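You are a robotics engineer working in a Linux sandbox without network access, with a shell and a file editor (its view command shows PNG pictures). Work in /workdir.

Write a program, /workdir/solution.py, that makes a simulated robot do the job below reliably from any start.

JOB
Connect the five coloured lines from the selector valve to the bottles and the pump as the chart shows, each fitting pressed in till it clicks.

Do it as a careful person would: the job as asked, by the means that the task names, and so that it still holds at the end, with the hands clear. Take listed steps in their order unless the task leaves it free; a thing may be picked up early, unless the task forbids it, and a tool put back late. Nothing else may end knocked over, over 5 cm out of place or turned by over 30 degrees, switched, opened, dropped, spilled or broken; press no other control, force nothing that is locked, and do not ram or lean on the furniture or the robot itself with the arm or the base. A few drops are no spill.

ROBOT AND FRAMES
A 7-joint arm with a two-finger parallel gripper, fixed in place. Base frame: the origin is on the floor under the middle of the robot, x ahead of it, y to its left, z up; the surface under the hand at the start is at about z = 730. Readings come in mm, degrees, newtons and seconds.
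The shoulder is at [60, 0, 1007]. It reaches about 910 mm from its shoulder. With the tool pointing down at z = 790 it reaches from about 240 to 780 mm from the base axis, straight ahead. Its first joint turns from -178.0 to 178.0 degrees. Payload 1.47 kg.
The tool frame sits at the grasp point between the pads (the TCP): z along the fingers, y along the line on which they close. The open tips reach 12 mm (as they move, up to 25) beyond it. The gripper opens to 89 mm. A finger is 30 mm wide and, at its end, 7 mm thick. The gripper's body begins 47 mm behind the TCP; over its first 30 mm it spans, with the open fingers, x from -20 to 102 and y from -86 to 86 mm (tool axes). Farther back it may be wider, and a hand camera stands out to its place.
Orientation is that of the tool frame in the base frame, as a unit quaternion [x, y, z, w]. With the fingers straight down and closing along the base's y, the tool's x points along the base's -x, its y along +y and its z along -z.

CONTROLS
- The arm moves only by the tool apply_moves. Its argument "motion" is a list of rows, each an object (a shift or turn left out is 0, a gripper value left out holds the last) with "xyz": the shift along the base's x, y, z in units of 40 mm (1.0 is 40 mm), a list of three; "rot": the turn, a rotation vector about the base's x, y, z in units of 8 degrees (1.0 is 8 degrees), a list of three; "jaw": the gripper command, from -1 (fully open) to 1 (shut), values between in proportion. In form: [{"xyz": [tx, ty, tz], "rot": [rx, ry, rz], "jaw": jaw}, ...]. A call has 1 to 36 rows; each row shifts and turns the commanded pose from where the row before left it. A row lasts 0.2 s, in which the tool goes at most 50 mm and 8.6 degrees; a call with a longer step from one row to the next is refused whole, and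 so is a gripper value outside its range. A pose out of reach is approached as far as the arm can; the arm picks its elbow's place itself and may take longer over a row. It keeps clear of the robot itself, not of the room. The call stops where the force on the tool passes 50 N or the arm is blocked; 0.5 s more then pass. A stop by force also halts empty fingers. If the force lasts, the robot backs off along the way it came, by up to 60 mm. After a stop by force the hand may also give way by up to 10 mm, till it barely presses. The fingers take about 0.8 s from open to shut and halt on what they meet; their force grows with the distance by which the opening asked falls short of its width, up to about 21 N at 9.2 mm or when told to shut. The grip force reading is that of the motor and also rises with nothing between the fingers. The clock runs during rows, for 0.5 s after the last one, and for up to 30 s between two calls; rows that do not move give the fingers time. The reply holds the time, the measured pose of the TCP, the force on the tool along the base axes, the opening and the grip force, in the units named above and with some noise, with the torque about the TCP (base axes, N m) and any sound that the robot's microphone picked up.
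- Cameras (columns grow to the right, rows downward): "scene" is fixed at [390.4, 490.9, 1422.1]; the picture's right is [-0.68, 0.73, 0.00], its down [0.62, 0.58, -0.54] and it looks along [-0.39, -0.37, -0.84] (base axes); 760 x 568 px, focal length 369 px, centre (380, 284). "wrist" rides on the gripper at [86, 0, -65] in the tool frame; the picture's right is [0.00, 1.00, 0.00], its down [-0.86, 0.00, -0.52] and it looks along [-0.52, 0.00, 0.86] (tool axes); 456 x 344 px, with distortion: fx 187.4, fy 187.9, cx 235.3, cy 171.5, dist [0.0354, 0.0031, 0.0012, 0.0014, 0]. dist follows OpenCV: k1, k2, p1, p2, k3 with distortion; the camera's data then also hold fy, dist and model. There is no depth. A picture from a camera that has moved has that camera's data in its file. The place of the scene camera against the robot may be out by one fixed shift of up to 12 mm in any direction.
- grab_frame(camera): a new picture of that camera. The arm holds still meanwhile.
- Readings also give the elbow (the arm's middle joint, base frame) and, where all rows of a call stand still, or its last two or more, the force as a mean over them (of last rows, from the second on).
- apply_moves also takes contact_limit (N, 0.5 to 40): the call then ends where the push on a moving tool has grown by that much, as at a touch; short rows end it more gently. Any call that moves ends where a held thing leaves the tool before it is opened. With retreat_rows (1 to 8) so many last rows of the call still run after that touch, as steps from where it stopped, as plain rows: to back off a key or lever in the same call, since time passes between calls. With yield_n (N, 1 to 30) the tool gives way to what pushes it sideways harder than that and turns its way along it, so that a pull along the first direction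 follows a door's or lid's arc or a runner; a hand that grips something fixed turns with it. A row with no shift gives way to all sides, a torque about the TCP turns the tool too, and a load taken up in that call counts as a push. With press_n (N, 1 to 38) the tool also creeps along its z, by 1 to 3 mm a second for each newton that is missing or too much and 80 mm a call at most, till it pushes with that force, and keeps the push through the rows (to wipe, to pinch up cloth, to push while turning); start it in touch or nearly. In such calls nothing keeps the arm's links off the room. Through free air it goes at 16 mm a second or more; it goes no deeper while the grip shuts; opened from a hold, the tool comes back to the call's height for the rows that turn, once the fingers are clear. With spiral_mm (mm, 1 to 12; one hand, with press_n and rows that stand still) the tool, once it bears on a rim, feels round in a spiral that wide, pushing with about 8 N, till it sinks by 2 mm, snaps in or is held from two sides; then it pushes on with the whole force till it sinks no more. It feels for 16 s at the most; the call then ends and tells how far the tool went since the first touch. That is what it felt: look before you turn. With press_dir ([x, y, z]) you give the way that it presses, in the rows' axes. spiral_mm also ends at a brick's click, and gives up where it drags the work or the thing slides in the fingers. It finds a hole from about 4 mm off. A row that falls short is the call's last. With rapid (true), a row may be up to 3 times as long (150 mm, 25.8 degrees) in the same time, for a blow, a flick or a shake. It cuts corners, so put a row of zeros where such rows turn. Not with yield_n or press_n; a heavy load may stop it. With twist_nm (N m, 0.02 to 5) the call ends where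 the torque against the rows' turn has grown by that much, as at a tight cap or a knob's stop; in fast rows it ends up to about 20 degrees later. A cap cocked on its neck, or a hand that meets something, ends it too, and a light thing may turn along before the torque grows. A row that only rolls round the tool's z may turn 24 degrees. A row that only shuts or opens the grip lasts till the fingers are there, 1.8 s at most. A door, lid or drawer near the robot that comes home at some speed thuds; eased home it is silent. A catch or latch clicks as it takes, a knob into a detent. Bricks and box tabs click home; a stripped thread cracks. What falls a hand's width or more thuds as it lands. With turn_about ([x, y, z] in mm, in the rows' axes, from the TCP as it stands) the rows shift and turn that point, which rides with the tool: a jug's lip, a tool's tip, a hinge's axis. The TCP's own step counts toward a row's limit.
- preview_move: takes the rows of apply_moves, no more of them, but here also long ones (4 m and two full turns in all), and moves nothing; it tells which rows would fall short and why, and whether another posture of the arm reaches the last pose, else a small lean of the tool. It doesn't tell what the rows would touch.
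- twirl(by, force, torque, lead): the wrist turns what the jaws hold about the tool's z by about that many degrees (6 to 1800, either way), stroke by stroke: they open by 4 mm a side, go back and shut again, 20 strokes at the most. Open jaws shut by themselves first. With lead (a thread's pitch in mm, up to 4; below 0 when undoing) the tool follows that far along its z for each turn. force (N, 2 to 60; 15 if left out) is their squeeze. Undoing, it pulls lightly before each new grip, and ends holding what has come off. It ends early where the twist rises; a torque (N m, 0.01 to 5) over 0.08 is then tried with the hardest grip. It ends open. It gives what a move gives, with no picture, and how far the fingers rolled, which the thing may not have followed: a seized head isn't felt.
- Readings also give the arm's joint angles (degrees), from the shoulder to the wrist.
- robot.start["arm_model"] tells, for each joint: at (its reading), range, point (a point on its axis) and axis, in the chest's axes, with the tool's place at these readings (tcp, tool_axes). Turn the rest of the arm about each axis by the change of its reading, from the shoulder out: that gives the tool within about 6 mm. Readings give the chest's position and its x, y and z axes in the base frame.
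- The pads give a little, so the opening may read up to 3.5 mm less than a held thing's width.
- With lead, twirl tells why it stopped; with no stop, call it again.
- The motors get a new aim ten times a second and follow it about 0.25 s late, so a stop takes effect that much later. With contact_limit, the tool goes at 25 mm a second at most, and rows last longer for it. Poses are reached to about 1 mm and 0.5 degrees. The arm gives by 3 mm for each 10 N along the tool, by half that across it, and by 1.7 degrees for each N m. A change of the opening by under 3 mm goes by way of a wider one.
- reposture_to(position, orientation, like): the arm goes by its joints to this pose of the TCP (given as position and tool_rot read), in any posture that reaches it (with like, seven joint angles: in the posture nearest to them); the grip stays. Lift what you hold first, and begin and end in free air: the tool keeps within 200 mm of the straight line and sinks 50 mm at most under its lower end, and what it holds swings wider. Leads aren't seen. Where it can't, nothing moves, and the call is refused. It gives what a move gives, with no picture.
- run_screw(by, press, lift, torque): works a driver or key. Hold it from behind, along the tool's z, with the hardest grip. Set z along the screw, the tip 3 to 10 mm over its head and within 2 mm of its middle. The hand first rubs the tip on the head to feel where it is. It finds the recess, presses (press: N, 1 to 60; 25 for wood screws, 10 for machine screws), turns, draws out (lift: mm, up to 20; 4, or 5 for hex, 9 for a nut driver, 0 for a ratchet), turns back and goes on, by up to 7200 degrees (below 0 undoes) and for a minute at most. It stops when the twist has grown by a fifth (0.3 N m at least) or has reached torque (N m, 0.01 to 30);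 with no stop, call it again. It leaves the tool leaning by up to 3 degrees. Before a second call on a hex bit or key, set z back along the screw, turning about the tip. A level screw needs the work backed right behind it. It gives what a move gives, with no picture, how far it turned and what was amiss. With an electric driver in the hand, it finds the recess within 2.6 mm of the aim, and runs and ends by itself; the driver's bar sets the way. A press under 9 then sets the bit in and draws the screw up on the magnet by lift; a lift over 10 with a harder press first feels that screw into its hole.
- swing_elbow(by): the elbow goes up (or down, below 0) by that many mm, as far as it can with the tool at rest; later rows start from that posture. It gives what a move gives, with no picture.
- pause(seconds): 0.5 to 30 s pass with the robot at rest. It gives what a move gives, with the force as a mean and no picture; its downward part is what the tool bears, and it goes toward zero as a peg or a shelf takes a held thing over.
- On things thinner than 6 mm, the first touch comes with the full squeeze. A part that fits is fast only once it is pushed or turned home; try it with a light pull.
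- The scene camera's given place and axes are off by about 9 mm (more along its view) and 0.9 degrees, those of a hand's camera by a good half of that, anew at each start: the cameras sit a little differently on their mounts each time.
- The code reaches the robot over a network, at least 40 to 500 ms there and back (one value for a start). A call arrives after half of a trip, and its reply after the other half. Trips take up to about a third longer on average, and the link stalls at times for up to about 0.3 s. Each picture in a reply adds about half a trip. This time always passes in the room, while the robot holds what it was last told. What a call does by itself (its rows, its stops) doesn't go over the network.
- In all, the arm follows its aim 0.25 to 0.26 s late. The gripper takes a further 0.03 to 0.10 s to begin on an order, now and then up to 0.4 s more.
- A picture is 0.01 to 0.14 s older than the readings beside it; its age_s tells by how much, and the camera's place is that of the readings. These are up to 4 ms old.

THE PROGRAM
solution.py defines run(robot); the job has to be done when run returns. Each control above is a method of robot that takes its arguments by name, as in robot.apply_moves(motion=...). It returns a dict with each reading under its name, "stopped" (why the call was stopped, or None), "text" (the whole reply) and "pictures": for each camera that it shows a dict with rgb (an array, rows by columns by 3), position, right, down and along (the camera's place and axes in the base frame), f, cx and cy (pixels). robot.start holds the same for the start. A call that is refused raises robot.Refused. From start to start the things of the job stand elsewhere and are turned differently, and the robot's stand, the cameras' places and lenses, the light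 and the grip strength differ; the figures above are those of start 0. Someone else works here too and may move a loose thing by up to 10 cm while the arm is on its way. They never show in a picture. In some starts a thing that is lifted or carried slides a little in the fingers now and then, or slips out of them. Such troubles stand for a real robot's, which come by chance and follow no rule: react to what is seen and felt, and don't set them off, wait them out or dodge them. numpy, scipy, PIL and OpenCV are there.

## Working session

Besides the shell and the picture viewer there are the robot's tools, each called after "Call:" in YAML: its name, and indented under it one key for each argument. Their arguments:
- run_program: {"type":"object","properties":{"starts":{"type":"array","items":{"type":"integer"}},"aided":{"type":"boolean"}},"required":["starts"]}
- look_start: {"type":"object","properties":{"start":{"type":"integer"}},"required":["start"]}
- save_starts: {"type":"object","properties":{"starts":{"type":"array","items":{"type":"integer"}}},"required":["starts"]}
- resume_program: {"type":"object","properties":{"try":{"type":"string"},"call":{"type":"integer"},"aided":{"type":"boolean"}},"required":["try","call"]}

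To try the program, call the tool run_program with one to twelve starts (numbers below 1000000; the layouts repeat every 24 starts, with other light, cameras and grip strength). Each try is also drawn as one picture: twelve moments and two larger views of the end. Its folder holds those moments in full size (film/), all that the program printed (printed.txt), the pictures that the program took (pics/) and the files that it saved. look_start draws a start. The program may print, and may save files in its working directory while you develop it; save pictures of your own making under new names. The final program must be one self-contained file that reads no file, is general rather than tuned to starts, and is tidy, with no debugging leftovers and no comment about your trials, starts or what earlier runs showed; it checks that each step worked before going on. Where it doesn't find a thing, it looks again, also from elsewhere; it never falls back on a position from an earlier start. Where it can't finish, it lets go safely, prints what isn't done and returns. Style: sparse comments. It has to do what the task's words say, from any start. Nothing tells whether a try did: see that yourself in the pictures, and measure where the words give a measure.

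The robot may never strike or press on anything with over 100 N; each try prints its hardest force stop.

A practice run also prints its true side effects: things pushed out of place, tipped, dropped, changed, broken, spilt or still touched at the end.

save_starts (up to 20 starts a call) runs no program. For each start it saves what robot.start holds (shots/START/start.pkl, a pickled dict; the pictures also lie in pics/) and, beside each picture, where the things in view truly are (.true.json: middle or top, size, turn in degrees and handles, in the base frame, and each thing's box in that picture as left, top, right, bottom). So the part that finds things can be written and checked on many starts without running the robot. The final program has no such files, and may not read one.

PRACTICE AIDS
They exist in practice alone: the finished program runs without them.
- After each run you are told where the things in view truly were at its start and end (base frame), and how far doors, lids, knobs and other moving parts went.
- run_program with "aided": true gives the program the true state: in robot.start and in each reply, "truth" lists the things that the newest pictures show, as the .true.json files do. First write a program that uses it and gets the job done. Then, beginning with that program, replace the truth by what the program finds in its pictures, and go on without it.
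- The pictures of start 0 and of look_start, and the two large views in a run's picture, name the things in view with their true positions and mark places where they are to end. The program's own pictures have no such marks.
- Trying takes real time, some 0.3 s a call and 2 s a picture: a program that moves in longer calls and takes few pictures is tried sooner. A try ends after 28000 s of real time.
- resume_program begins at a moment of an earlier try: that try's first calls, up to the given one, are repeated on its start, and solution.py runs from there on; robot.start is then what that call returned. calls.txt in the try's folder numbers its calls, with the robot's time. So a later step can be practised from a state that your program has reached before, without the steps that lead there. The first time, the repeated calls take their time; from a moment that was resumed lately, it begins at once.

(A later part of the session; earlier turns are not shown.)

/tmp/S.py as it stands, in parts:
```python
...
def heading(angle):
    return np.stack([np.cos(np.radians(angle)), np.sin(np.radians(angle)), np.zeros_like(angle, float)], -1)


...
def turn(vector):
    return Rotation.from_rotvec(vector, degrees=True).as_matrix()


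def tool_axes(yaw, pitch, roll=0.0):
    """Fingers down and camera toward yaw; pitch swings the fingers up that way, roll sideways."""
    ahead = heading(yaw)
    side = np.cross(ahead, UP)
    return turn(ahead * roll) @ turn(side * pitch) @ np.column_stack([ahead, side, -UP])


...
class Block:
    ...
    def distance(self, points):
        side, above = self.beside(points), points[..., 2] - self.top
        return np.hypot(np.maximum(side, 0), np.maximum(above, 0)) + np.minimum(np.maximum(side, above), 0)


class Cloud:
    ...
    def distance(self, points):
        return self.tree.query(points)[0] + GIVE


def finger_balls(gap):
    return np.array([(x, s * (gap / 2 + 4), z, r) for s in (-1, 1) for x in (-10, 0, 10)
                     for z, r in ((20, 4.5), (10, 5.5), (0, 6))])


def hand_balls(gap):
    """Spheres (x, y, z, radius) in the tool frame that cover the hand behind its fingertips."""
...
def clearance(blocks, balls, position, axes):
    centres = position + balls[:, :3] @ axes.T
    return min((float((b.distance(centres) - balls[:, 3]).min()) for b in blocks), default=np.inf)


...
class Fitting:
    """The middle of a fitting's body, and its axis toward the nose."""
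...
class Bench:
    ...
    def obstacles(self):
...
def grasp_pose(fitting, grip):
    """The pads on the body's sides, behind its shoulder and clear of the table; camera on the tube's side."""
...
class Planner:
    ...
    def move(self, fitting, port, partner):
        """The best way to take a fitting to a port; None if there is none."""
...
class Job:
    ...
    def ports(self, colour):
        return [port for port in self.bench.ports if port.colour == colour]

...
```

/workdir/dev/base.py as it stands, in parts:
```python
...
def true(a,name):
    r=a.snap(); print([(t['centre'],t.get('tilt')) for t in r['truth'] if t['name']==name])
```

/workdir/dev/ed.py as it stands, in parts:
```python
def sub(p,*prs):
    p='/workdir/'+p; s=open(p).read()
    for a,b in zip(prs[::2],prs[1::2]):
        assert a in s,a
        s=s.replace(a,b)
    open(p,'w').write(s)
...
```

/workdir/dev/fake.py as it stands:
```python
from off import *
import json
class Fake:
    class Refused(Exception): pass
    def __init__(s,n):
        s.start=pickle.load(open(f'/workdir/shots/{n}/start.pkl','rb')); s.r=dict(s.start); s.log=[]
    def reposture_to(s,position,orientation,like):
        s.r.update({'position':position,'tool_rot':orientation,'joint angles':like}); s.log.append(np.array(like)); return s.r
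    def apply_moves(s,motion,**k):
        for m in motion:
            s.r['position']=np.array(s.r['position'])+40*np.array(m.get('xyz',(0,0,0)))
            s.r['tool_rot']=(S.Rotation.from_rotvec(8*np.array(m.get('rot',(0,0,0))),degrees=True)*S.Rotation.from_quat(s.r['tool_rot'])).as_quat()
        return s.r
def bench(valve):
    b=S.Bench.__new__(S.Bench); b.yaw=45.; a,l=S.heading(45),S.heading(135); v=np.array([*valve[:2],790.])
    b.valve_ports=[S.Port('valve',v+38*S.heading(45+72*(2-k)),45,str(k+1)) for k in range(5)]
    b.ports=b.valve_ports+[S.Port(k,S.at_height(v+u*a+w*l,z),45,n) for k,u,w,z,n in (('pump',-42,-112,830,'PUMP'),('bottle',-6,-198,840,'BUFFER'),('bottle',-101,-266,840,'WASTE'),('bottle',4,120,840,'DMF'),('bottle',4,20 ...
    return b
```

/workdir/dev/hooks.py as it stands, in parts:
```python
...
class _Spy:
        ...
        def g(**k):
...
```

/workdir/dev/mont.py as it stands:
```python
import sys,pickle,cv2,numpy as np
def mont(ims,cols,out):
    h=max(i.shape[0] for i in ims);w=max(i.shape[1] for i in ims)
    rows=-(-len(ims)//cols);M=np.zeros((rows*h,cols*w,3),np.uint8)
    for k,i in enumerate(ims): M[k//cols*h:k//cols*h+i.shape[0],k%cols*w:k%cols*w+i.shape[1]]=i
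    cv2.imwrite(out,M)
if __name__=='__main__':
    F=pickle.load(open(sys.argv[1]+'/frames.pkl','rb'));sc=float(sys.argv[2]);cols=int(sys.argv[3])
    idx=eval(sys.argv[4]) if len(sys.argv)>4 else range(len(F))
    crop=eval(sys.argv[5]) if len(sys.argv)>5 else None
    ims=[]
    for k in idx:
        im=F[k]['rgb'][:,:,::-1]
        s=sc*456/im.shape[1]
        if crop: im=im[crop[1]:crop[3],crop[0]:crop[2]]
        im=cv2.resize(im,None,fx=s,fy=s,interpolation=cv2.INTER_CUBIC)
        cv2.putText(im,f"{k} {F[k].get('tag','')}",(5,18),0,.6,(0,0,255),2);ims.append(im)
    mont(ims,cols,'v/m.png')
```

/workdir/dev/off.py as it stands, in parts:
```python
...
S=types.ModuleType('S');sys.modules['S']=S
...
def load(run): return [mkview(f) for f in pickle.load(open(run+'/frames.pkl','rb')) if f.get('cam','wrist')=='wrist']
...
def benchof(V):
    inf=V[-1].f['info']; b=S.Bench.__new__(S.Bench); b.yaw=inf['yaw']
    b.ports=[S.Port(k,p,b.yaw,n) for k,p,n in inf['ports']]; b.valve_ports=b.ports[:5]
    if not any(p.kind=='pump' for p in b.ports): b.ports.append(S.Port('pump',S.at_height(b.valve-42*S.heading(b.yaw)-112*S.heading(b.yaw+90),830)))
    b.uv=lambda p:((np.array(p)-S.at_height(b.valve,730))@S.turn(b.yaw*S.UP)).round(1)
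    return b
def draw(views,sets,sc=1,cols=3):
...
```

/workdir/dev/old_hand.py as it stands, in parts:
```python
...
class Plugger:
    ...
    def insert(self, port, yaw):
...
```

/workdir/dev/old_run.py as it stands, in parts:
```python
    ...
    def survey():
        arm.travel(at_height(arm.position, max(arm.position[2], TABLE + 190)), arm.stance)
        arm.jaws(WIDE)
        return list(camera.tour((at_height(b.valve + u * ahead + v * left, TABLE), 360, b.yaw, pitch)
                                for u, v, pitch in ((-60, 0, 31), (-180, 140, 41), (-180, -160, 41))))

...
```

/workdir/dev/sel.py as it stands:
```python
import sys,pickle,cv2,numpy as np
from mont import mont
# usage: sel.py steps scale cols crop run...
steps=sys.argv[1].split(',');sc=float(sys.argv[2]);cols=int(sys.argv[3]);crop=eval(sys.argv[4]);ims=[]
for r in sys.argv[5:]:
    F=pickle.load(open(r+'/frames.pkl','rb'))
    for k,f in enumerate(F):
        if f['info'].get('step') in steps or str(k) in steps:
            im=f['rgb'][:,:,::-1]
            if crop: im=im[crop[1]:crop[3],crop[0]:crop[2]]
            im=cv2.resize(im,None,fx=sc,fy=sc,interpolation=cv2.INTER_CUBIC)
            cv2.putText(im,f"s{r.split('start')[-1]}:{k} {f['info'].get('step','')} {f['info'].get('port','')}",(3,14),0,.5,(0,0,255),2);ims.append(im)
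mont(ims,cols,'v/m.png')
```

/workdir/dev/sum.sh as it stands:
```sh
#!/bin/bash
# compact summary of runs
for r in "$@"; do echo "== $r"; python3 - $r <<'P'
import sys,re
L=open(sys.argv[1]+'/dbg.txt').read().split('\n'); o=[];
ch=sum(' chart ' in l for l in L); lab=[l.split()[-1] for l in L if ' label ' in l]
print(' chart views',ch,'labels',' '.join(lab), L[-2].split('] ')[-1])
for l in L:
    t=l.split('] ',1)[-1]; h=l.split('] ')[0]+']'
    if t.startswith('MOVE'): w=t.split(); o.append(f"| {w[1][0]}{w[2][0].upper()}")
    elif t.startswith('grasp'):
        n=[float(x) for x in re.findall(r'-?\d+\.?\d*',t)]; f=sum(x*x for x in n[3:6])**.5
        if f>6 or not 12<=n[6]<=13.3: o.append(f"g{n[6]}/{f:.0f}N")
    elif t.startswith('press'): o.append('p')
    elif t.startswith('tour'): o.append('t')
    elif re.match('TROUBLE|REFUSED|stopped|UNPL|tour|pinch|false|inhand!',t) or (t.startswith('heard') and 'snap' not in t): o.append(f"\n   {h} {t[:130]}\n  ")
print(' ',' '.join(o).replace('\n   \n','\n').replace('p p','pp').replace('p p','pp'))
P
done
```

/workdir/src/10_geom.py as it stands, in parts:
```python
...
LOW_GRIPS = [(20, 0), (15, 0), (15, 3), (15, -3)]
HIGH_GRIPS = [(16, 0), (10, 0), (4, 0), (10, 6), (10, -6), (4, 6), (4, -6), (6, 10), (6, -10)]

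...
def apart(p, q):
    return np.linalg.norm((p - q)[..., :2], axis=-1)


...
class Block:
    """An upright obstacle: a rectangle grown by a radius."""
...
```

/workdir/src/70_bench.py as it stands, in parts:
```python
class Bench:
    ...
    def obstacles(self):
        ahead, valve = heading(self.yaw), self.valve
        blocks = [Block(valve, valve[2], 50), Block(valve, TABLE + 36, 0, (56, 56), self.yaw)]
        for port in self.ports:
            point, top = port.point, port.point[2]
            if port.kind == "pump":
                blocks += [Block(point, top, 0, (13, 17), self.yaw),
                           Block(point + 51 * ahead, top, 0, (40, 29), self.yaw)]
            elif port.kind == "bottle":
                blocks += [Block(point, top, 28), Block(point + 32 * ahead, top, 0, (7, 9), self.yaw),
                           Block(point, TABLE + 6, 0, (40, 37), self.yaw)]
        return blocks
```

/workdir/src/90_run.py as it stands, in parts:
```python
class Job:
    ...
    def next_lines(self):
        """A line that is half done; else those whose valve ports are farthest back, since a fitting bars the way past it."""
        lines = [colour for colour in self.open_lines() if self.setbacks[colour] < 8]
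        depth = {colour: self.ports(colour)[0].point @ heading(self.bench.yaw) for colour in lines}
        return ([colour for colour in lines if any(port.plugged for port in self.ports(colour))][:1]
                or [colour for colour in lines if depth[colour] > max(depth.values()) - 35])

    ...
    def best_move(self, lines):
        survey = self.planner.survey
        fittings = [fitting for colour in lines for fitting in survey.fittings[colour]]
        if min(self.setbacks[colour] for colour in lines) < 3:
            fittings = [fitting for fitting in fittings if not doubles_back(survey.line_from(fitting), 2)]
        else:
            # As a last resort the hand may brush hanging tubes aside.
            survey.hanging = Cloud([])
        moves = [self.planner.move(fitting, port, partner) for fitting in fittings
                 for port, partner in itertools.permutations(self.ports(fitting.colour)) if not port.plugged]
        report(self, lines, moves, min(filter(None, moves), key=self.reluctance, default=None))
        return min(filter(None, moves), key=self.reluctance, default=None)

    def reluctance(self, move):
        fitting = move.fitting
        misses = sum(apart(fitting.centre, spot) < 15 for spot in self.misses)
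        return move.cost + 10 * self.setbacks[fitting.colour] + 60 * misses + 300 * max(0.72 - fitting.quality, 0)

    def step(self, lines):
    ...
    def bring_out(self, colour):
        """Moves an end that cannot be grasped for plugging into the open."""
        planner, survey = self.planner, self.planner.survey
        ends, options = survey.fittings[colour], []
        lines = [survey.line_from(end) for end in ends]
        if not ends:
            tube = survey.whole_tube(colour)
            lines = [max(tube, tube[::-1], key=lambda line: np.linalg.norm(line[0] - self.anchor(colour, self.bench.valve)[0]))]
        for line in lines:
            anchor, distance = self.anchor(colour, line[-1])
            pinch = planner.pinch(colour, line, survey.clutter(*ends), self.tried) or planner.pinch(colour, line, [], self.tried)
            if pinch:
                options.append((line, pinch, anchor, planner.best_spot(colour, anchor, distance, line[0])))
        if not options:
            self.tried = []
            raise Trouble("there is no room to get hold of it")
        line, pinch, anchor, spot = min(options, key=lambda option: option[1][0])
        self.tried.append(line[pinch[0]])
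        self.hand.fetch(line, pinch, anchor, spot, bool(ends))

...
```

Call:
run_program:
  starts: [5000,5001,4012,4013,4014,4015]

```text
start 5000: the program ran to its end; ended at 1849 s after 1207 calls; force stops 0; side effects: none; picture: runs/044_start5000/film.png
truly, at the start (base frame, mm): red line middle [97.0, 458.0, 732.0]; red fitting middle [-46.0, 598.0, 736.0], turned 46.0 degrees; red fitting middle [241.0, 319.0, 736.0], turned 46.0 degrees; white line middle [168.0, 467.0, 732.0]; white fitting middle [27.0, 607.0, 736.0], turned 46.0 degrees; white fitting middle [319.0, 337.0, 736.0], turned 45.0 degrees; yellow line middle [127.0, 531.0, 733.0]; yellow fitting middle [-12.0, 673.0, 736.0], turned 45.0 degrees; yellow fitting middle [223.0, 363.0, 736.0], turned 11.0 degrees; blue line middle [172.0, 551.0, 732.0]; blue fitting middle [30.0, 692.0, 736.0], turned 45.0 degrees; blue fitting middle [313.0, 409.0, 736.0], turned 45.0 degrees; green line middle [189.0, 585.0, 732.0]; green fitting middle [48.0, 727.0, 736.0], turned 45.0 degrees; green fitting middle [331.0, 444.0, 736.0], turned 45.0 degrees; tip rack middle [605.0, 315.0, 757.0], turned -45.0 degrees
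truly, at the end (base frame, mm): red line middle [267.0, 685.0, 853.0]; red fitting middle [190.0, 721.0, 850.0], turned 68.0 degrees; red fitting middle [255.0, 667.0, 800.0], turned -113.0 degrees; white line middle [357.0, 623.0, 894.0]; white fitting middle [300.0, 660.0, 800.0], turned 54.0 degrees; white fitting middle [322.0, 524.0, 840.0], turned -135.0 degrees; yellow line middle [393.0, 506.0, 860.0]; yellow fitting middle [306.0, 616.0, 800.0], turned 52.0 degrees; yellow fitting middle [388.0, 374.0, 850.0], turned -161.0 degrees; blue line middle [184.0, 714.0, 818.0]; blue fitting middle [235.0, 627.0, 800.0], turned 106.0 degrees; blue fitting middle [130.0, 781.0, 850.0], turned -113.0 degrees; green line middle [332.0, 541.0, 856.0]; green fitting middle [408.0, 488.0, 850.0], turned 62.0 degrees; green fitting middle [266.0, 595.0, 800.0], turned -119.0 degrees; line chart middle [521.0, 722.0, 863.0], turned -40.0 degrees
All five lines are connected.

start 5001: the program ran to its end; ended at 1647 s after 1190 calls; force stops 0; side effects: none; picture: runs/044_start5001/film.png
truly, at the start (base frame, mm): red line middle [129.0, 424.0, 732.0]; red fitting middle [-14.0, 564.0, 736.0], turned 46.0 degrees; red fitting middle [272.0, 284.0, 736.0], turned 46.0 degrees; white line middle [155.0, 463.0, 732.0]; white fitting middle [13.0, 605.0, 736.0], turned 45.0 degrees; white fitting middle [296.0, 322.0, 736.0], turned 45.0 degrees; yellow line middle [173.0, 498.0, 732.0]; yellow fitting middle [31.0, 639.0, 736.0], turned 45.0 degrees; yellow fitting middle [314.0, 356.0, 736.0], turned 45.0 degrees; blue line middle [204.0, 516.0, 732.0]; blue fitting middle [61.0, 656.0, 736.0], turned 46.0 degrees; blue fitting middle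 [347.0, 377.0, 736.0], turned 46.0 degrees; green line middle [233.0, 551.0, 732.0]; green fitting middle [88.0, 689.0, 736.0], turned 46.0 degrees; green fitting middle [378.0, 414.0, 736.0], turned 46.0 degrees; tip rack middle [640.0, 279.0, 757.0], turned -45.0 degrees
truly, at the end (base frame, mm): red line middle [302.0, 648.0, 854.0]; red fitting middle [226.0, 685.0, 850.0], turned 68.0 degrees; red fitting middle [290.0, 631.0, 800.0], turned -120.0 degrees; white line middle [395.0, 586.0, 891.0]; white fitting middle [334.0, 624.0, 800.0], turned 53.0 degrees; white fitting middle [357.0, 489.0, 840.0], turned -141.0 degrees; yellow line middle [428.0, 470.0, 865.0]; yellow fitting middle [341.0, 580.0, 800.0], turned 7.0 degrees; yellow fitting middle [423.0, 339.0, 850.0], turned -169.0 degrees; blue line middle [214.0, 693.0, 828.0]; blue fitting middle [270.0, 592.0, 800.0], turned 144.0 degrees; blue fitting middle [166.0, 745.0, 850.0], turned -112.0 degrees; green line middle [361.0, 490.0, 839.0]; green fitting middle [302.0, 560.0, 800.0], turned 46.0 degrees; green fitting middle [443.0, 453.0, 850.0], turned -123.0 degrees; manifold cover middle [46.0, 902.0, 739.0], turned -45.0 degrees
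All five lines are connected.

start 4012: the program ran to its end; ended at 1740 s after 1011 calls; force stops 0; side effects: none; picture: runs/044_start4012/film.png
truly, at the start (base frame, mm): red line middle [148.0, 445.0, 732.0]; red fitting middle [1.0, 581.0, 736.0], turned 47.0 degrees; red fitting middle [296.0, 310.0, 736.0], turned 48.0 degrees; white line middle [112.0, 502.0, 732.0]; white fitting middle [-29.0, 643.0, 736.0], turned 44.0 degrees; white fitting middle [253.0, 361.0, 736.0], turned 43.0 degrees; yellow line middle [137.0, 527.0, 732.0]; yellow fitting middle [-6.0, 668.0, 736.0], turned 45.0 degrees; yellow fitting middle [281.0, 389.0, 736.0], turned 48.0 degrees; blue line middle [172.0, 551.0, 732.0]; blue fitting middle [30.0, 692.0, 736.0], turned 45.0 degrees; blue fitting middle [313.0, 409.0, 736.0], turned 45.0 degrees; green line middle [196.0, 600.0, 732.0]; green fitting middle [62.0, 748.0, 736.0], turned 42.0 degrees; green fitting middle [331.0, 452.0, 736.0], turned 42.0 degrees
truly, at the end (base frame, mm): red line middle [266.0, 674.0, 845.0]; red fitting middle [190.0, 720.0, 850.0], turned 67.0 degrees; red fitting middle [255.0, 667.0, 800.0], turned -112.0 degrees; white line middle [352.0, 624.0, 898.0]; white fitting middle [299.0, 660.0, 800.0], turned 54.0 degrees; white fitting middle [322.0, 524.0, 840.0], turned -133.0 degrees; yellow line middle [393.0, 507.0, 859.0]; yellow fitting middle [306.0, 616.0, 800.0], turned 50.0 degrees; yellow fitting middle [388.0, 374.0, 850.0], turned -162.0 degrees; blue line middle [180.0, 718.0, 820.0]; blue fitting middle [130.0, 781.0, 850.0], turned 68.0 degrees; blue fitting middle [235.0, 627.0, 800.0], turned -75.0 degrees; green line middle [350.0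, 528.0, 815.0]; green fitting middle [266.0, 595.0, 800.0], turned -37.0 degrees; green fitting middle [408.0, 489.0, 850.0], turned -123.0 degrees; line chart middle [565.0, 757.0, 863.0], turned -26.0 degrees
All five lines are connected.

start 4013: the program ran to its end; ended at 1533 s after 1012 calls; force stops 0; side effects: none; picture: runs/044_start4013/film.png
truly, at the start (base frame, mm): red line middle [168.0, 441.0, 732.0]; red fitting middle [33.0, 589.0, 736.0], turned 42.0 degrees; red fitting middle [303.0, 294.0, 736.0], turned 42.0 degrees; white line middle [255.0, 425.0, 732.0]; white fitting middle [122.0, 573.0, 736.0], turned 42.0 degrees; white fitting middle [389.0, 276.0, 736.0], turned 42.0 degrees; yellow line middle [224.0, 498.0, 732.0]; yellow fitting middle [81.0, 637.0, 736.0], turned 46.0 degrees; yellow fitting middle [367.0, 358.0, 736.0], turned 46.0 degrees; blue line middle [259.0, 519.0, 732.0]; blue fitting middle [113.0, 655.0, 736.0], turned 47.0 degrees; blue fitting middle [406.0, 383.0, 736.0], turned 47.0 degrees; green line middle [304.0, 551.0, 732.0]; green fitting middle [167.0, 697.0, 736.0], turned 43.0 degrees; green fitting middle [442.0, 406.0, 736.0], turned 43.0 degrees
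truly, at the end (base frame, mm): red line middle [395.0, 668.0, 878.0]; red fitting middle [296.0, 685.0, 850.0], turned 68.0 degrees; red fitting middle [361.0, 631.0, 800.0], turned -130.0 degrees; white line middle [404.0, 592.0, 842.0]; white fitting middle [406.0, 624.0, 800.0], turned 24.0 degrees; white fitting middle [428.0, 489.0, 840.0], turned -140.0 degrees; yellow line middle [467.0, 466.0, 864.0]; yellow fitting middle [412.0, 580.0, 800.0], turned 54.0 degrees; yellow fitting middle [495.0, 339.0, 850.0], turned -77.0 degrees; blue line middle [283.0, 688.0, 821.0]; blue fitting middle [237.0, 746.0, 850.0], turned 67.0 degrees; blue fitting middle [341.0, 592.0, 800.0], turned -37.0 degrees; green line middle [469.0, 540.0, 906.0]; green fitting middle [514.0, 453.0, 850.0], turned 47.0 degrees; green fitting middle [372.0, 560.0, 800.0], turned -177.0 degrees; manifold cover middle [117.0, 902.0, 739.0], turned -45.0 degrees
All five lines are connected.

start 4014: the program ran to its end; ended at 1476 s after 985 calls; force stops 0; side effects: none; picture: runs/044_start4014/film.png
truly, at the start (base frame, mm): red line middle [-6.0, 476.0, 732.0]; red fitting middle [-154.0, 610.0, 736.0], turned 48.0 degrees; red fitting middle [143.0, 342.0, 736.0], turned 48.0 degrees; white line middle [79.0, 451.0, 732.0]; white fitting middle [-62.0, 592.0, 736.0], turned 45.0 degrees; white fitting middle [221.0, 311.0, 736.0], turned 45.0 degrees; yellow line middle [77.0, 513.0, 732.0]; yellow fitting middle [-59.0, 659.0, 736.0], turned 43.0 degrees; yellow fitting middle [214.0, 367.0, 736.0], turned 43.0 degrees; blue line middle [101.0, 551.0, 732.0]; blue fitting middle [-40.0, 692.0, 736.0], turned 45.0 degrees; blue fitting middle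 [243.0, 409.0, 736.0], turned 45.0 degrees; green line middle [138.0, 590.0, 732.0]; green fitting middle [-3.0, 731.0, 736.0], turned 45.0 degrees; green fitting middle [279.0, 448.0, 736.0], turned 45.0 degrees
truly, at the end (base frame, mm): red line middle [195.0, 684.0, 848.0]; red fitting middle [120.0, 721.0, 850.0], turned 68.0 degrees; red fitting middle [184.0, 667.0, 800.0], turned -113.0 degrees; white line middle [293.0, 620.0, 880.0]; white fitting middle [228.0, 660.0, 800.0], turned 23.0 degrees; white fitting middle [251.0, 524.0, 840.0], turned -133.0 degrees; yellow line middle [314.0, 510.0, 883.0]; yellow fitting middle [235.0, 616.0, 800.0], turned 50.0 degrees; yellow fitting middle [317.0, 374.0, 850.0], turned -161.0 degrees; blue line middle [107.0, 729.0, 828.0]; blue fitting middle [164.0, 627.0, 800.0], turned 157.0 degrees; blue fitting middle [59.0, 781.0, 850.0], turned -112.0 degrees; green line middle [278.0, 528.0, 814.0]; green fitting middle [196.0, 595.0, 800.0], turned -30.0 degrees; green fitting middle [337.0, 488.0, 850.0], turned -122.0 degrees; line chart middle [495.0, 734.0, 863.0], turned -48.0 degrees
All five lines are connected.

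start 4015: the program ran to its end; ended at 1692 s after 1134 calls; force stops 0; side effects: none; picture: runs/044_start4015/film.png
truly, at the start (base frame, mm): red line middle [115.0, 421.0, 732.0]; red fitting middle [-20.0, 568.0, 736.0], turned 43.0 degrees; red fitting middle [251.0, 274.0, 736.0], turned 43.0 degrees; white line middle [120.0, 483.0, 732.0]; white fitting middle [-21.0, 625.0, 736.0], turned 45.0 degrees; white fitting middle [262.0, 342.0, 736.0], turned 45.0 degrees; yellow line middle [146.0, 525.0, 732.0]; yellow fitting middle [3.0, 666.0, 736.0], turned 45.0 degrees; yellow fitting middle [288.0, 384.0, 736.0], turned 45.0 degrees; blue line middle [172.0, 551.0, 732.0]; blue fitting middle [30.0, 692.0, 736.0], turned 45.0 degrees; blue fitting middle [313.0, 409.0, 736.0], turned 45.0 degrees; green line middle [214.0, 584.0, 732.0]; green fitting middle [76.0, 729.0, 736.0], turned 44.0 degrees; green fitting middle [353.0, 440.0, 736.0], turned 44.0 degrees
truly, at the end (base frame, mm): red line middle [265.0, 687.0, 848.0]; red fitting middle [190.0, 721.0, 850.0], turned 67.0 degrees; red fitting middle [255.0, 667.0, 800.0], turned -112.0 degrees; white line middle [350.0, 625.0, 900.0]; white fitting middle [299.0, 660.0, 800.0], turned 53.0 degrees; white fitting middle [322.0, 524.0, 840.0], turned -133.0 degrees; yellow line middle [394.0, 507.0, 859.0]; yellow fitting middle [306.0, 616.0, 800.0], turned 54.0 degrees; yellow fitting middle [388.0, 374.0, 850.0], turned -162.0 degrees; blue line middle [178.0, 728.0, 828.0]; blue fitting middle [235.0, 627.0, 800.0], turned 151.0 degrees; blue fitting middle [130.0, 781.0, 850.0], turned -112.0 degrees; green line middle [214.0, 584.0, 732.0]; green fitting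 middle [76.0, 729.0, 736.0], turned 44.0 degrees; green fitting middle [353.0, 440.0, 736.0], turned 44.0 degrees; tip rack middle [605.0, 315.0, 757.0], turned -45.0 degrees
green line: the fingers came down on something
green line: the fingers came down on something
green line: the fingers came down on something
green line: the fingers came down on something
green line: the fingers came down on something
green line: the fingers came down on something
green line: the fingers came down on something
green line: the fingers came down on something
Not connected: the green line(s).
```

```bash
cd /workdir; dev/sum.sh runs/044_*; grep -h "again" runs/044_start5000/dbg.txt
```

```text
== runs/044_start4012
 chart views 1 labels 0.92 0.92 0.93 0.94 0.93 real time 1526 cpu 106 MB 373
  | yB p | y4 p | wP p | w3 p | rB p | r2 p | bB p | b1 p | gB p | g5 p t
== runs/044_start4013
 chart views 1 labels 0.93 0.9 0.95 0.96 0.95 real time 1528 cpu 101 MB 397
  | yB p t t t | y4 p | rB p | r2 g12.9/12N p | wP p | w3 p | bB p | b1 p | gB p | g5 p
== runs/044_start4014
 chart views 1 labels 0.87 0.89 0.98 0.92 0.89 real time 1282 cpu 105 MB 374
  | wP p | w3 g13.2/8N p | yB p | y4 g13.0/7N p | rB p | r2 p | bB p | b1 p | gB p | g5 p t
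== runs/044_start4015
 chart views 1 labels 0.91 0.89 0.97 0.95 0.93 real time 1466 cpu 154 MB 321
  
   [1 1s v-1] REFUSED reposture_to it found no way there; nothing moved
   [2 4s v-1] REFUSED reposture_to it found no way there; nothing moved
   | yB ppp | y4 pp | wP p | w3 p | rB p | r2 p | bB pp | b1 p | gB 
   [887 1343s v74] TROUBLE the fingers came down on something
   | gB 
   [920 1391s v79] TROUBLE the fingers came down on something
   | gB 
   [952 1436s v84] TROUBLE the fingers came down on something
   | gB 
   [985 1482s v89] TROUBLE the fingers came down on something
   | gB 
   [1017 1530s v94] TROUBLE the fingers came down on something
   | gB 
   [1049 1576s v99] TROUBLE the fingers came down on something
   | gB 
   [1081 1622s v104] TROUBLE the fingers came down on something
   | gB 
   [1114 1670s v109] TROUBLE the fingers came down on something
  
== runs/044_start5000
 chart views 1 labels 0.91 0.88 0.97 0.93 0.91 real time 1666 cpu 113 MB 376
  | yB p | y4 p 
   [266 398s v26] TROUBLE press again bottle
   | wP p | w3 p 
   [472 720s v41] TROUBLE press again pump
   | rB p | r2 p 
   [702 1075s v56] TROUBLE press again bottle
   | bB p | b1 p 
   [922 1415s v71] TROUBLE hooked [-5.97 -4.65  2.6 ] [0.7 0.6 2.5]
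   [925 1423s v71] TROUBLE press again bottle
   | gB p | g5 p 
   [1140 1754s v86] TROUBLE press again bottle
   t
== runs/044_start5001
 chart views 1 labels 0.89 0.89 0.95 0.96 0.93 real time 1482 cpu 112 MB 401
  | yB p | y4 p 
   [264 357s v26] TROUBLE press again bottle
   | wP p | w3 p 
   [482 667s v41] TROUBLE press again pump
   | rB p | r2 p 
   [698 970s v56] TROUBLE press again bottle
   | bB p | b1 p 
   [910 1270s v71] TROUBLE press again bottle
   | gB 
   [997 1389s v78] REFUSED reposture_to it found no way there; nothing moved
   p | g5 p 
   [1115 1554s v86] TROUBLE press again bottle
   [1127 1570s v86] REFUSED reposture_to it found no way there; nothing moved
  
[266 398s v26] TROUBLE press again bottle
[286 427s v27] again [ 0.  -0.2  2.3] [ 0.19  0.06 -0.02] 12.9
[292 436s v27] again [-0.2  0.   1.9] [ 0.3  -0.23 11.27] 12.4
[472 720s v41] TROUBLE press again pump
[492 749s v42] again [ 0.  -0.5  2.7] [-0.18  0.94 -0.01] 12.7
[499 760s v42] again [-0.2 -0.1  2. ] [-0.29 -1.23 11.75] 12.3
[702 1075s v56] TROUBLE press again bottle
[721 1103s v57] again [-0.8 -0.7  2.3] [-0.21 -0.13 -0.04] 12.4
[728 1114s v57] again [-1.  -1.   1.5] [-1.17 -1.19 12.44] 12.4
[925 1423s v71] TROUBLE press again bottle
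[945 1454s v72] again [-1.1 -0.2  4.4] [ 0.98 -1.46  0.6 ] 12.7
[951 1463s v72] again [-0.7 -1.   3.7] [-0.3  -0.03 11.93] 12.7
[1140 1754s v86] TROUBLE press again bottle
[1158 1781s v87] again [ 0.1 -0.3  3.2] [ 0.04 -0.05 -0.15] 12.6
[1164 1790s v87] again [-0.4 -0.4  2.5] [ 0.06 -0.53 12.43] 12.5
```

```bash
cd /workdir && sed -n '/MOVE green/,$p' runs/044_start4015/dbg.txt | cut -c1-230 | head -24; python3 - <<'P'
import pickle,numpy as np
L=pickle.load(open('/workdir/runs/044_start4015/log.pkl','rb'))['notes']
for n in L:
    if 882<=n[0]<=889 or 917<=n[0]<=921 or n[0] in(952,985,1017): print(n[0],n[1],n[3],n[4],n[5],np.round(n[6]),n[7])
P
python3 dev/sel.py 70,73,74,79 1.5 2 0 runs/044_start4015
```

```text
[873 1319s v72] MOVE green bottle grip (6, -10) hi [-320, 0, 390] via [-180, -175, 220] front [-116, -171, 162] yaw -14
[886 1340s v74] close 0.85 [ 0.33 -0.32 -0.46] 0
[886 1340s v74] fresh 0.84 [ 0.16 -0.13 -0.21] 0 0
[887 1343s v74] TROUBLE the fingers came down on something
[906 1367s v77] seen {'green': [([-72, 205, 6], 89, 0, 0.84), ([-80, -192, 6], -91, 0, 0.84)]}
[906 1367s v77] costs [('g', 205, 'bottle', -11), ('g', -192, '5', 41), ('g', -192, 'bottle', -14)] cover {'green': 0.0}
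[906 1367s v77] MOVE green bottle grip (6, 10) hi [-320, 0, 390] via [-180, -175, 220] front [-116, -171, 162] yaw -14
[919 1388s v79] close 0.85 [-0.19  0.11 -1.17] 0
[919 1388s v79] fresh 0.84 [-0.09  0.05 -0.53] 0 0
[920 1391s v79] TROUBLE the fingers came down on something
[938 1412s v82] seen {'green': [([-72, 205, 6], 89, 0, 0.84), ([-80, -192, 6], -91, 0, 0.83)]}
[938 1412s v82] costs [('g', 205, 'bottle', -11), ('g', -192, '5', 41), ('g', -192, 'bottle', -15)] cover {'green': 0.0}
[938 1412s v82] MOVE green bottle grip (6, -10) hi [-320, 0, 390] via [-180, -175, 220] front [-116, -171, 162] yaw -14
[951 1433s v84] close 0.85 [ 0.39 -0.28 -0.06] 0
[951 1433s v84] fresh 0.84 [ 0.21 -0.15 -0.13] 0 0
[952 1436s v84] TROUBLE the fingers came down on something
[971 1459s v87] seen {'green': [([-72, 205, 7], 89, 0, 0.85), ([-80, -192, 6], -91, 0, 0.84)]}
[971 1459s v87] costs [('g', 205, '5', 41), ('g', 205, 'bottle', -11), ('g', -192, '5', 41), ('g', -192, 'bottle', -14)] cover {'green': 0.0}
[971 1459s v87] MOVE green bottle grip (6, 10) hi [-320, 0, 390] via [-180, -175, 220] front [-116, -171, 162] yaw -14
[984 1480s v89] close 0.84 [-0.47  0.7  -1.6 ] 0
[984 1480s v89] fresh 0.84 [-0.09  0.13 -0.47] 0 0
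[985 1482s v89] TROUBLE the fingers came down on something
[1003 1506s v92] seen {'green': [([-71, 206, 6], 89, 0, 0.84), ([-79, -192, 6], -91, 0, 0.84)]}
[1003 1506s v92] costs [('g', 206, 'bottle', -11), ('g', -192, '5', 41), ('g', -192, 'bottle', -14)] cover {'green': 0.0}
882 reposture_to [342.0, 444.4, 920.1] [1.0, -0.3, 0.1] 22.2 [ 62.   8.  -1. 117. -11.  47. -66.] [-0.02, 0.02, 0.01]
883 reposture_to [342.7, 444.6, 857.6] [-0.2, 0.2, -0.4] 22.2 [ 61.  14.  -1. 121. -13.  38. -64.] [0.02, 0.01, 0.02]
884 reposture_to [341.9, 444.1, 794.7] [1.0, -0.2, 0.0] 22.2 [ 61.  21.  -2. 123. -16.  29. -61.] [0.04, 0.0, 0.01]
885 pause [342.1, 444.1, 795.3] [0.01, 0.18, -0.02] 22.2 [ 61.  21.  -2. 123. -16.  29. -61.] [-0.01, 0.02, 0.02]
887 apply_moves [341.9, 444.0, 776.4] [-2.9, -0.7, 0.3] 22.2 [ 62.  24.  -2. 123. -18.  26. -59.] [0.07, -0.15, 0.0]
888 apply_moves [342.0, 444.2, 776.4] [-2.41, -1.7, 0.1] 21.9 [ 62.  24.  -2. 123. -18.  26. -59.] [0.1, -0.17, 0.02]
889 apply_moves [333.9, 441.7, 819.8] [-0.05, -0.09, 0.16] 22.3 [ 61.  17.  -0. 124. -16.  32. -61.] [0.0, -0.01, 0.0]
917 reposture_to [79.8, 719.3, 794.9] [0.0, 0.0, -0.1] 22.3 [ 95.  54.  -9.  69.   6.  47. 132.] [0.02, -0.02, 0.0]
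918 pause [79.6, 719.5, 795.5] [0.06, -0.11, 0.22] 22.3 [ 95.  54.  -9.  69.   6.  46. 132.] [-0.02, -0.05, -0.02]
920 apply_moves [79.5, 718.8, 789.0] [-0.6, -1.2, 1.1] 22.3 [ 95.  54.  -9.  70.   6.  46. 132.] [0.06, -0.09, -0.02]
921 apply_moves [79.7, 718.3, 788.9] [-0.62, -0.88, 0.25] 22.3 [ 95.  54.  -9.  70.   6.  45. 132.] [0.02, -0.06, 0.0]
952 apply_moves [342.2, 444.2, 774.1] [-2.1, 0.3, 0.5] 22.3 [ 62.  24.  -3. 124. -18.  25. -58.] [0.06, -0.11, 0.06]
985 apply_moves [79.5, 719.1, 789.0] [-2.7, -1.5, 3.1] 22.3 [ 95.  54.  -9.  70.   6.  45. 132.] [0.32, -0.18, 0.14]
1017 apply_moves [342.7, 444.6, 788.6] [-1.8, -1.1, 1.6] 22.3 [ 61.  22.  -2. 123. -17.  28. -60.] [0.09, -0.11, 0.0]
```

View /workdir/v/m.png

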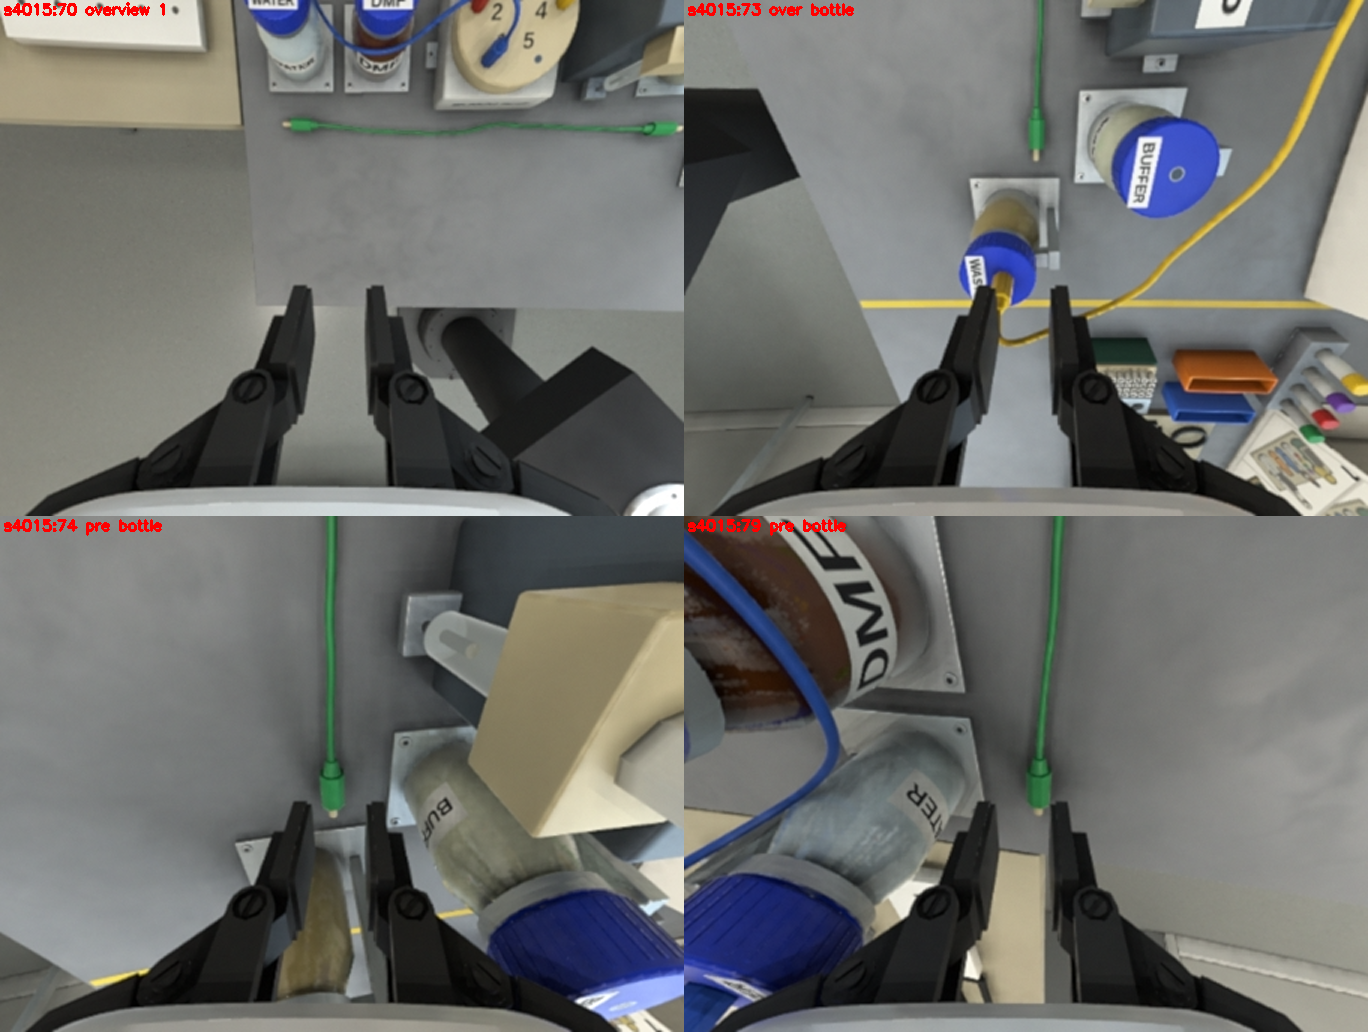

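```bash
cd /workdir && cat > /tmp/g.py <<'P'
import sys; sys.path.insert(0,'/workdir/dev')
from fake import *
V=load('runs/044_start4015'); b=benchof(V); B=b.obstacles(); balls=np.vstack([S.finger_balls(22.3),S.hand_balls(22.3)])
for k,p in ((74,(341.9,444,776.4)),(79,(79.5,718.8,789)),(84,(342.2,444.2,774.1)),(94,(342.7,444.6,788.6))):
    R=V[k].tool; C=np.array(p)+balls[:,:3]@R.T; d=np.min([x.distance(C) for x in B],0)-balls[:,3]; print(k,d.min().round(1),balls[d.argmin()],C[d.argmin()].round())
print([(p.kind,p.point) for p in b.ports[5:]])
vl=json.load(open('dev/valves.json'))
balls=np.vstack([S.finger_balls(23),S.hand_balls(23)])
for s in range(24):
    T=json.load(open(glob.glob(f'shots/{s}/pics/*scene*.true.json')[0]))['things']; b=bench(vl[str(s)] if isinstance(vl,dict) else vl[s]); B=b.obstacles(); o=[]
    for c in ('green','blue'):
      F=[t for t in T if t['name']==c+' fitting']
      for t in F:
        ctr=np.array(t['centre']); ax=S.heading(-t['yaw']); ax=ax*np.sign(ax@S.heading(135))*np.sign((ctr-b.valve)@S.heading(135)); f=S.Fitting(c,ctr-ax,ax)
        o.append(f"{c[0]}{((ctr-b.valve)@S.turn(45*S.UP))[:2].round().astype(int)} "+'/'.join(str(round(max(S.clearance(B,balls,p,S.tool_axes(*st)) for p,st in (S.grasp_pose(f,(l,r*q)) for q in (1,-1) for l in (4,6,10))))) for r in (6,10,13)))
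    print(s,' | '.join(o))
P
python3 /tmp/g.py
```

```text
74 4.0 [  0.    50.15 -45.    10.  ] [368. 477. 829.]
79 2.3 [  0.   -50.15 -45.    10.  ] [113. 744. 842.]
84 3.4 [  0.    50.15 -45.    10.  ] [369. 477. 827.]
94 3.0 [  0.    50.15 -45.    10.  ] [369. 477. 841.]
[('bottle', array([388.61, 374.14, 840.29])), ('bottle', array([408.52, 488.82, 840.29])), ('pump', array([322.07, 524.28, 830.19])), ('bottle', array([190.3 , 720.47, 840.79])), ('bottle', array([130.21, 780.7 , 840.71]))]Traceback (most recent call last):
  File "/tmp/g.py", line 10, in <module>
    T=json.load(open(glob.glob(f'shots/{s}/pics/*scene*.true.json')[0]))['things']; b=bench(vl[str(s)] if isinstance(vl,dict) else vl[s]); B=b.obstacles(); o=[]
                                                                                            ~~^^^^^^^^
KeyError: '0'
```

```bash
cd /workdir && head -c 400 dev/valves.json; echo; ls shots | head -30 | tr '\n' ' '; python3 - <<'P'
s=open('/tmp/g.py').read()
s=s[:s.index("V=load")]+'''
runs={}
for r in sorted(glob.glob('runs/0[1-4]*')):
    if os.path.exists(r+'/frames.pkl') and os.path.getsize(r+'/frames.pkl')>2e7: runs[int(r.split('start')[-1])%24]=r
'''+s[s.index("balls=np.vstack([S.finger_balls(23)"):]
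s=s.replace("for s in range(24):","for s in sorted(runs):").replace("b=bench(vl[str(s)] if isinstance(vl,dict) else vl[s])","b=benchof([NS(f=pickle.load(open(runs[s]+'/frames.pkl','rb'))[-1])])").replace("shots/{s}/","shots/{3000+s}/").replace("('green','blue')","('green',)").replace("print(s,","print(s,runs[s][5:],")
open('/tmp/g.py','w').write(s)
P
python3 /tmp/g.py
```

```text
{"16": [307.3, 526.7, 790.0, 45.0], "19": [343.0, 491.6, 790.3, 45.8], "2": [343.0, 562.1, 790.1, 45.3], "3": [307.8, 597.3, 790.4, 44.9], "7": [272.1, 632.7, 790.5, 45.1], "9": [307.6, 597.3, 790.5, 45.2]}
0 1 10 11 12 13 14 15 16 17 18 19 2 20 21 22 23 28 3 3000 3001 3002 3003 3004 3005 3006 3007 3008 3009 3010 0 033_start4008 g[-89 236] 16/21/25 | g[ -84 -164] 0/1/3
1 033_start4009 g[-95 233] 20/25/30 | g[ -84 -167] 3/4/6
2 033_start4010 g[-86 208] 11/16/20 | g[ -96 -192] 16/20/21
3 033_start4011 g[-65 223] -11/-6/-2 | g[ -89 -176] 10/13/16
4 044_start4012 g[-67 230] -7/-2/2 | g[ -86 -170] 4/6/9
5 044_start4013 g[-79 220] 2/7/11 | g[ -91 -180] 14/16/18
6 044_start4014 g[-75 214] -1/5/9 | g[ -76 -185] 3/7/10
7 044_start4015 g[-71 207] -3/2/6 | g[ -80 -193] 1/6/9
8 044_start5000 g[-92 225] 16/21/25 | g[ -92 -175] 11/14/17
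9 044_start5001 g[ -80 -179] 6/10/13
10 030_start34 g[-70 215] -7/-1/3 | g[ -80 -185] 7/11/12
11 021_start2003 g[-92 225] 15/20/25 | g[ -92 -175] 12/14/17
12 022_start108 g[-92 226] 16/21/25 | g[ -92 -175] 11/14/16
13 019_start37 g[-94 236] 20/25/29 | g[ -87 -164] 0/2/5
14 029_start3038 g[-86 210] 10/15/20 | g[ -92 -190] 13/17/21
15 019_start39 g[-89 219] 12/18/22 | g[ -86 -181] 11/15/16
16 030_start4000 g[-78 223] 1/6/11 | g[ -88 -178] 12/14/16
17 030_start4001 g[-93 235] 19/25/29 | g[ -81 -164] 0/0/2
18 030_start4002 g[-85 226] 9/14/19 | g[ -86 -174] 9/11/13
19 030_start4003 g[-70 209] -7/-2/2 | g[-102 -190] 20/22/23
20 033_start4004 g[-99 219] 24/29/33 | g[ -75 -180] 3/7/8
21 033_start4005 g[-102  225] 26/31/35 | g[ -87 -174] 10/12/13
22 033_start4006 g[-82 215] 5/10/14 | g[ -87 -185] 9/14/17
23 033_start4007 g[-100  220] 23/28/32 | g[-112 -180] 23/26/29
```

```bash
cd /workdir && cat > /tmp/g2.py <<'P'
import sys; sys.path.insert(0,'/workdir/dev')
from fake import *
V=load('runs/044_start4015'); b=benchof(V)
draw([V[73],V[74]],[(np.vstack([p.point+28*S.heading(np.arange(0,360,10.)) for p in b.ports if p.kind=='bottle']),(0,0,255))],1.6,2)
P
python3 /tmp/g2.py
```

```text
(no output)
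```

View /workdir/v/m.png

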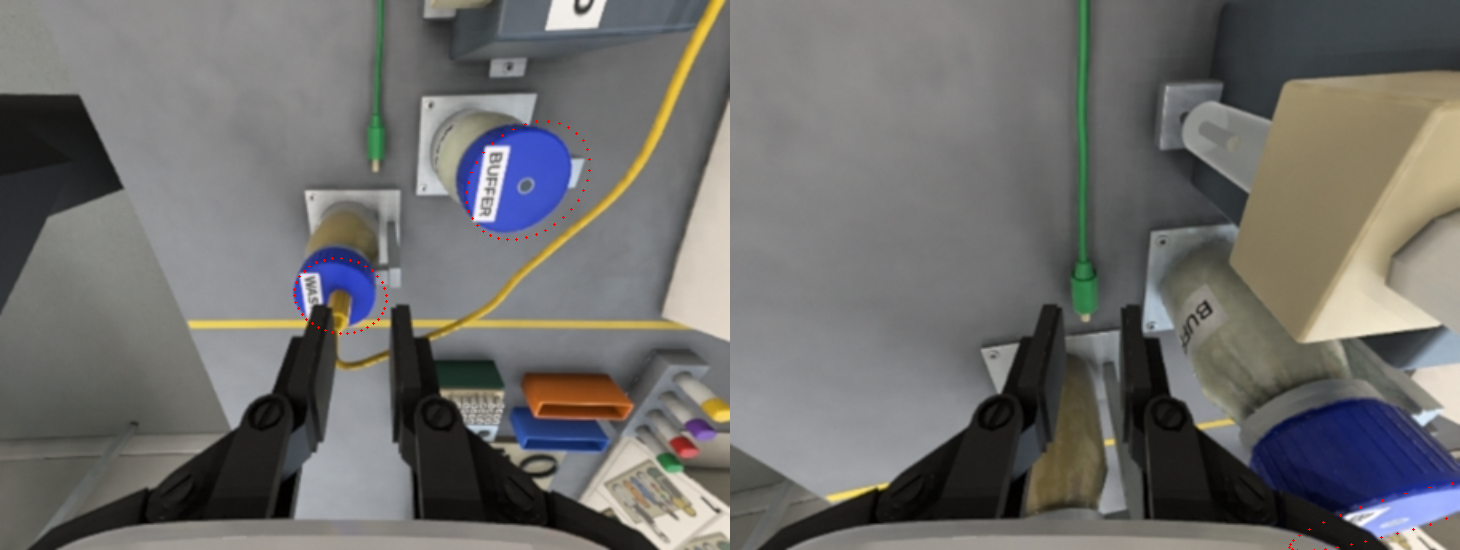

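```bash
cd /workdir && sed -i 's/p.point+28\*/p.point-6*S.heading(b.yaw)+26*/' /tmp/g2.py && python3 /tmp/g2.py && python3 - <<'P'
import sys; sys.path.insert(0,'dev')
from ed import *
sub('src/70_bench.py','Block(point, top, 28), Block(point + 32','Block(point - 5 * ahead, top, 27), Block(point + 32')
sub('src/10_geom.py','(6, 10), (6, -10)]','(6, 10), (6, -10), (2, 11), (2, -11)]')
sub('src/90_run.py','''        fittings = [fitting for colour in lines for fitting in survey.fittings[colour]]
''','''        fittings = [fitting for colour in lines for fitting in survey.fittings[colour] if self.missed(fitting) < 2]
''','''    def reluctance(self, move):
        fitting = move.fitting
        misses = sum(apart(fitting.centre, spot) < 15 for spot in self.misses)
        return move.cost + 10 * self.setbacks[fitting.colour] + 60 * misses + 300 * max(0.72 - fitting.quality, 0)
''','''    def missed(self, fitting):
        return sum(apart(fitting.centre, spot) < 15 for spot in self.misses)

    def reluctance(self, move):
        fitting = move.fitting
        return move.cost + 10 * self.setbacks[fitting.colour] + 60 * self.missed(fitting) + 300 * max(0.72 - fitting.quality, 0)
''','''            self.tried = []
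''','''            self.misses, self.tried = [], []
''','self.setbacks[colour] < 8','self.setbacks[colour] < 10')
P
sed -i 's/for l in (4,6,10))))) for r in (6,10,13)/for l in L)))) for r,L in ((6,(4,10)),(10,[6]),(11,[2]),(10,[12]))/' /tmp/g.py; python3 /tmp/g.py
```

```text
0 033_start4008 g[-89 236] 12/16/19/15 | g[ -84 -164] 0/-2/4/-8
1 033_start4009 g[-95 233] 16/21/24/20 | g[ -84 -167] 3/1/7/-6
2 033_start4010 g[-86 208] 7/11/11/13 | g[ -96 -192] 12/12/4/18
3 033_start4011 g[-65 223] -15/-11/-8/-12 | g[ -89 -176] 10/11/16/4
4 044_start4012 g[-67 230] -10/-7/-3/-9 | g[ -86 -170] 4/4/9/-2
5 044_start4013 g[-79 220] -2/3/5/3 | g[ -91 -180] 11/15/13/8
6 044_start4014 g[-75 214] -4/0/1/1 | g[ -76 -185] 1/1/-1/6
7 044_start4015 g[-71 207] -6/-3/-3/0 | g[ -80 -193] -1/0/-1/4
8 044_start5000 g[-92 225] 12/17/19/16 | g[ -92 -175] 11/11/17/5
9 044_start5001 g[ -80 -179] 4/8/5/4
10 030_start34 g[-70 215] -10/-6/-5/-5 | g[ -80 -185] 5/5/3/8
11 021_start2003 g[-92 225] 11/16/18/16 | g[ -92 -175] 12/12/17/5
12 022_start108 g[-92 226] 12/17/19/17 | g[ -92 -175] 11/11/17/5
13 019_start37 g[-94 236] 16/21/23/19 | g[ -87 -164] 0/0/5/-5
14 029_start3038 g[-86 210] 6/11/11/12 | g[ -92 -190] 10/11/5/15
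15 019_start39 g[-89 219] 8/14/15/14 | g[ -86 -181] 6/12/10/7
16 030_start4000 g[-78 223] -3/2/4/2 | g[ -88 -178] 10/12/14/4
17 030_start4001 g[-93 235] 16/20/23/19 | g[ -81 -164] 0/-2/3/-10
18 030_start4002 g[-85 226] 5/10/12/10 | g[ -86 -174] 9/8/14/1
19 030_start4003 g[-70 209] -11/-6/-5/-5 | g[-102 -190] 20/14/5/23
20 033_start4004 g[-99 219] 20/24/25/25 | g[ -75 -180] 3/3/0/4
21 033_start4005 g[-102  225] 22/27/29/27 | g[ -87 -174] 10/9/14/1
22 033_start4006 g[-82 215] 1/6/7/7 | g[ -87 -185] 9/10/8/11
23 033_start4007 g[-100  220] 19/24/26/24 | g[-112 -180] 21/25/17/24
```

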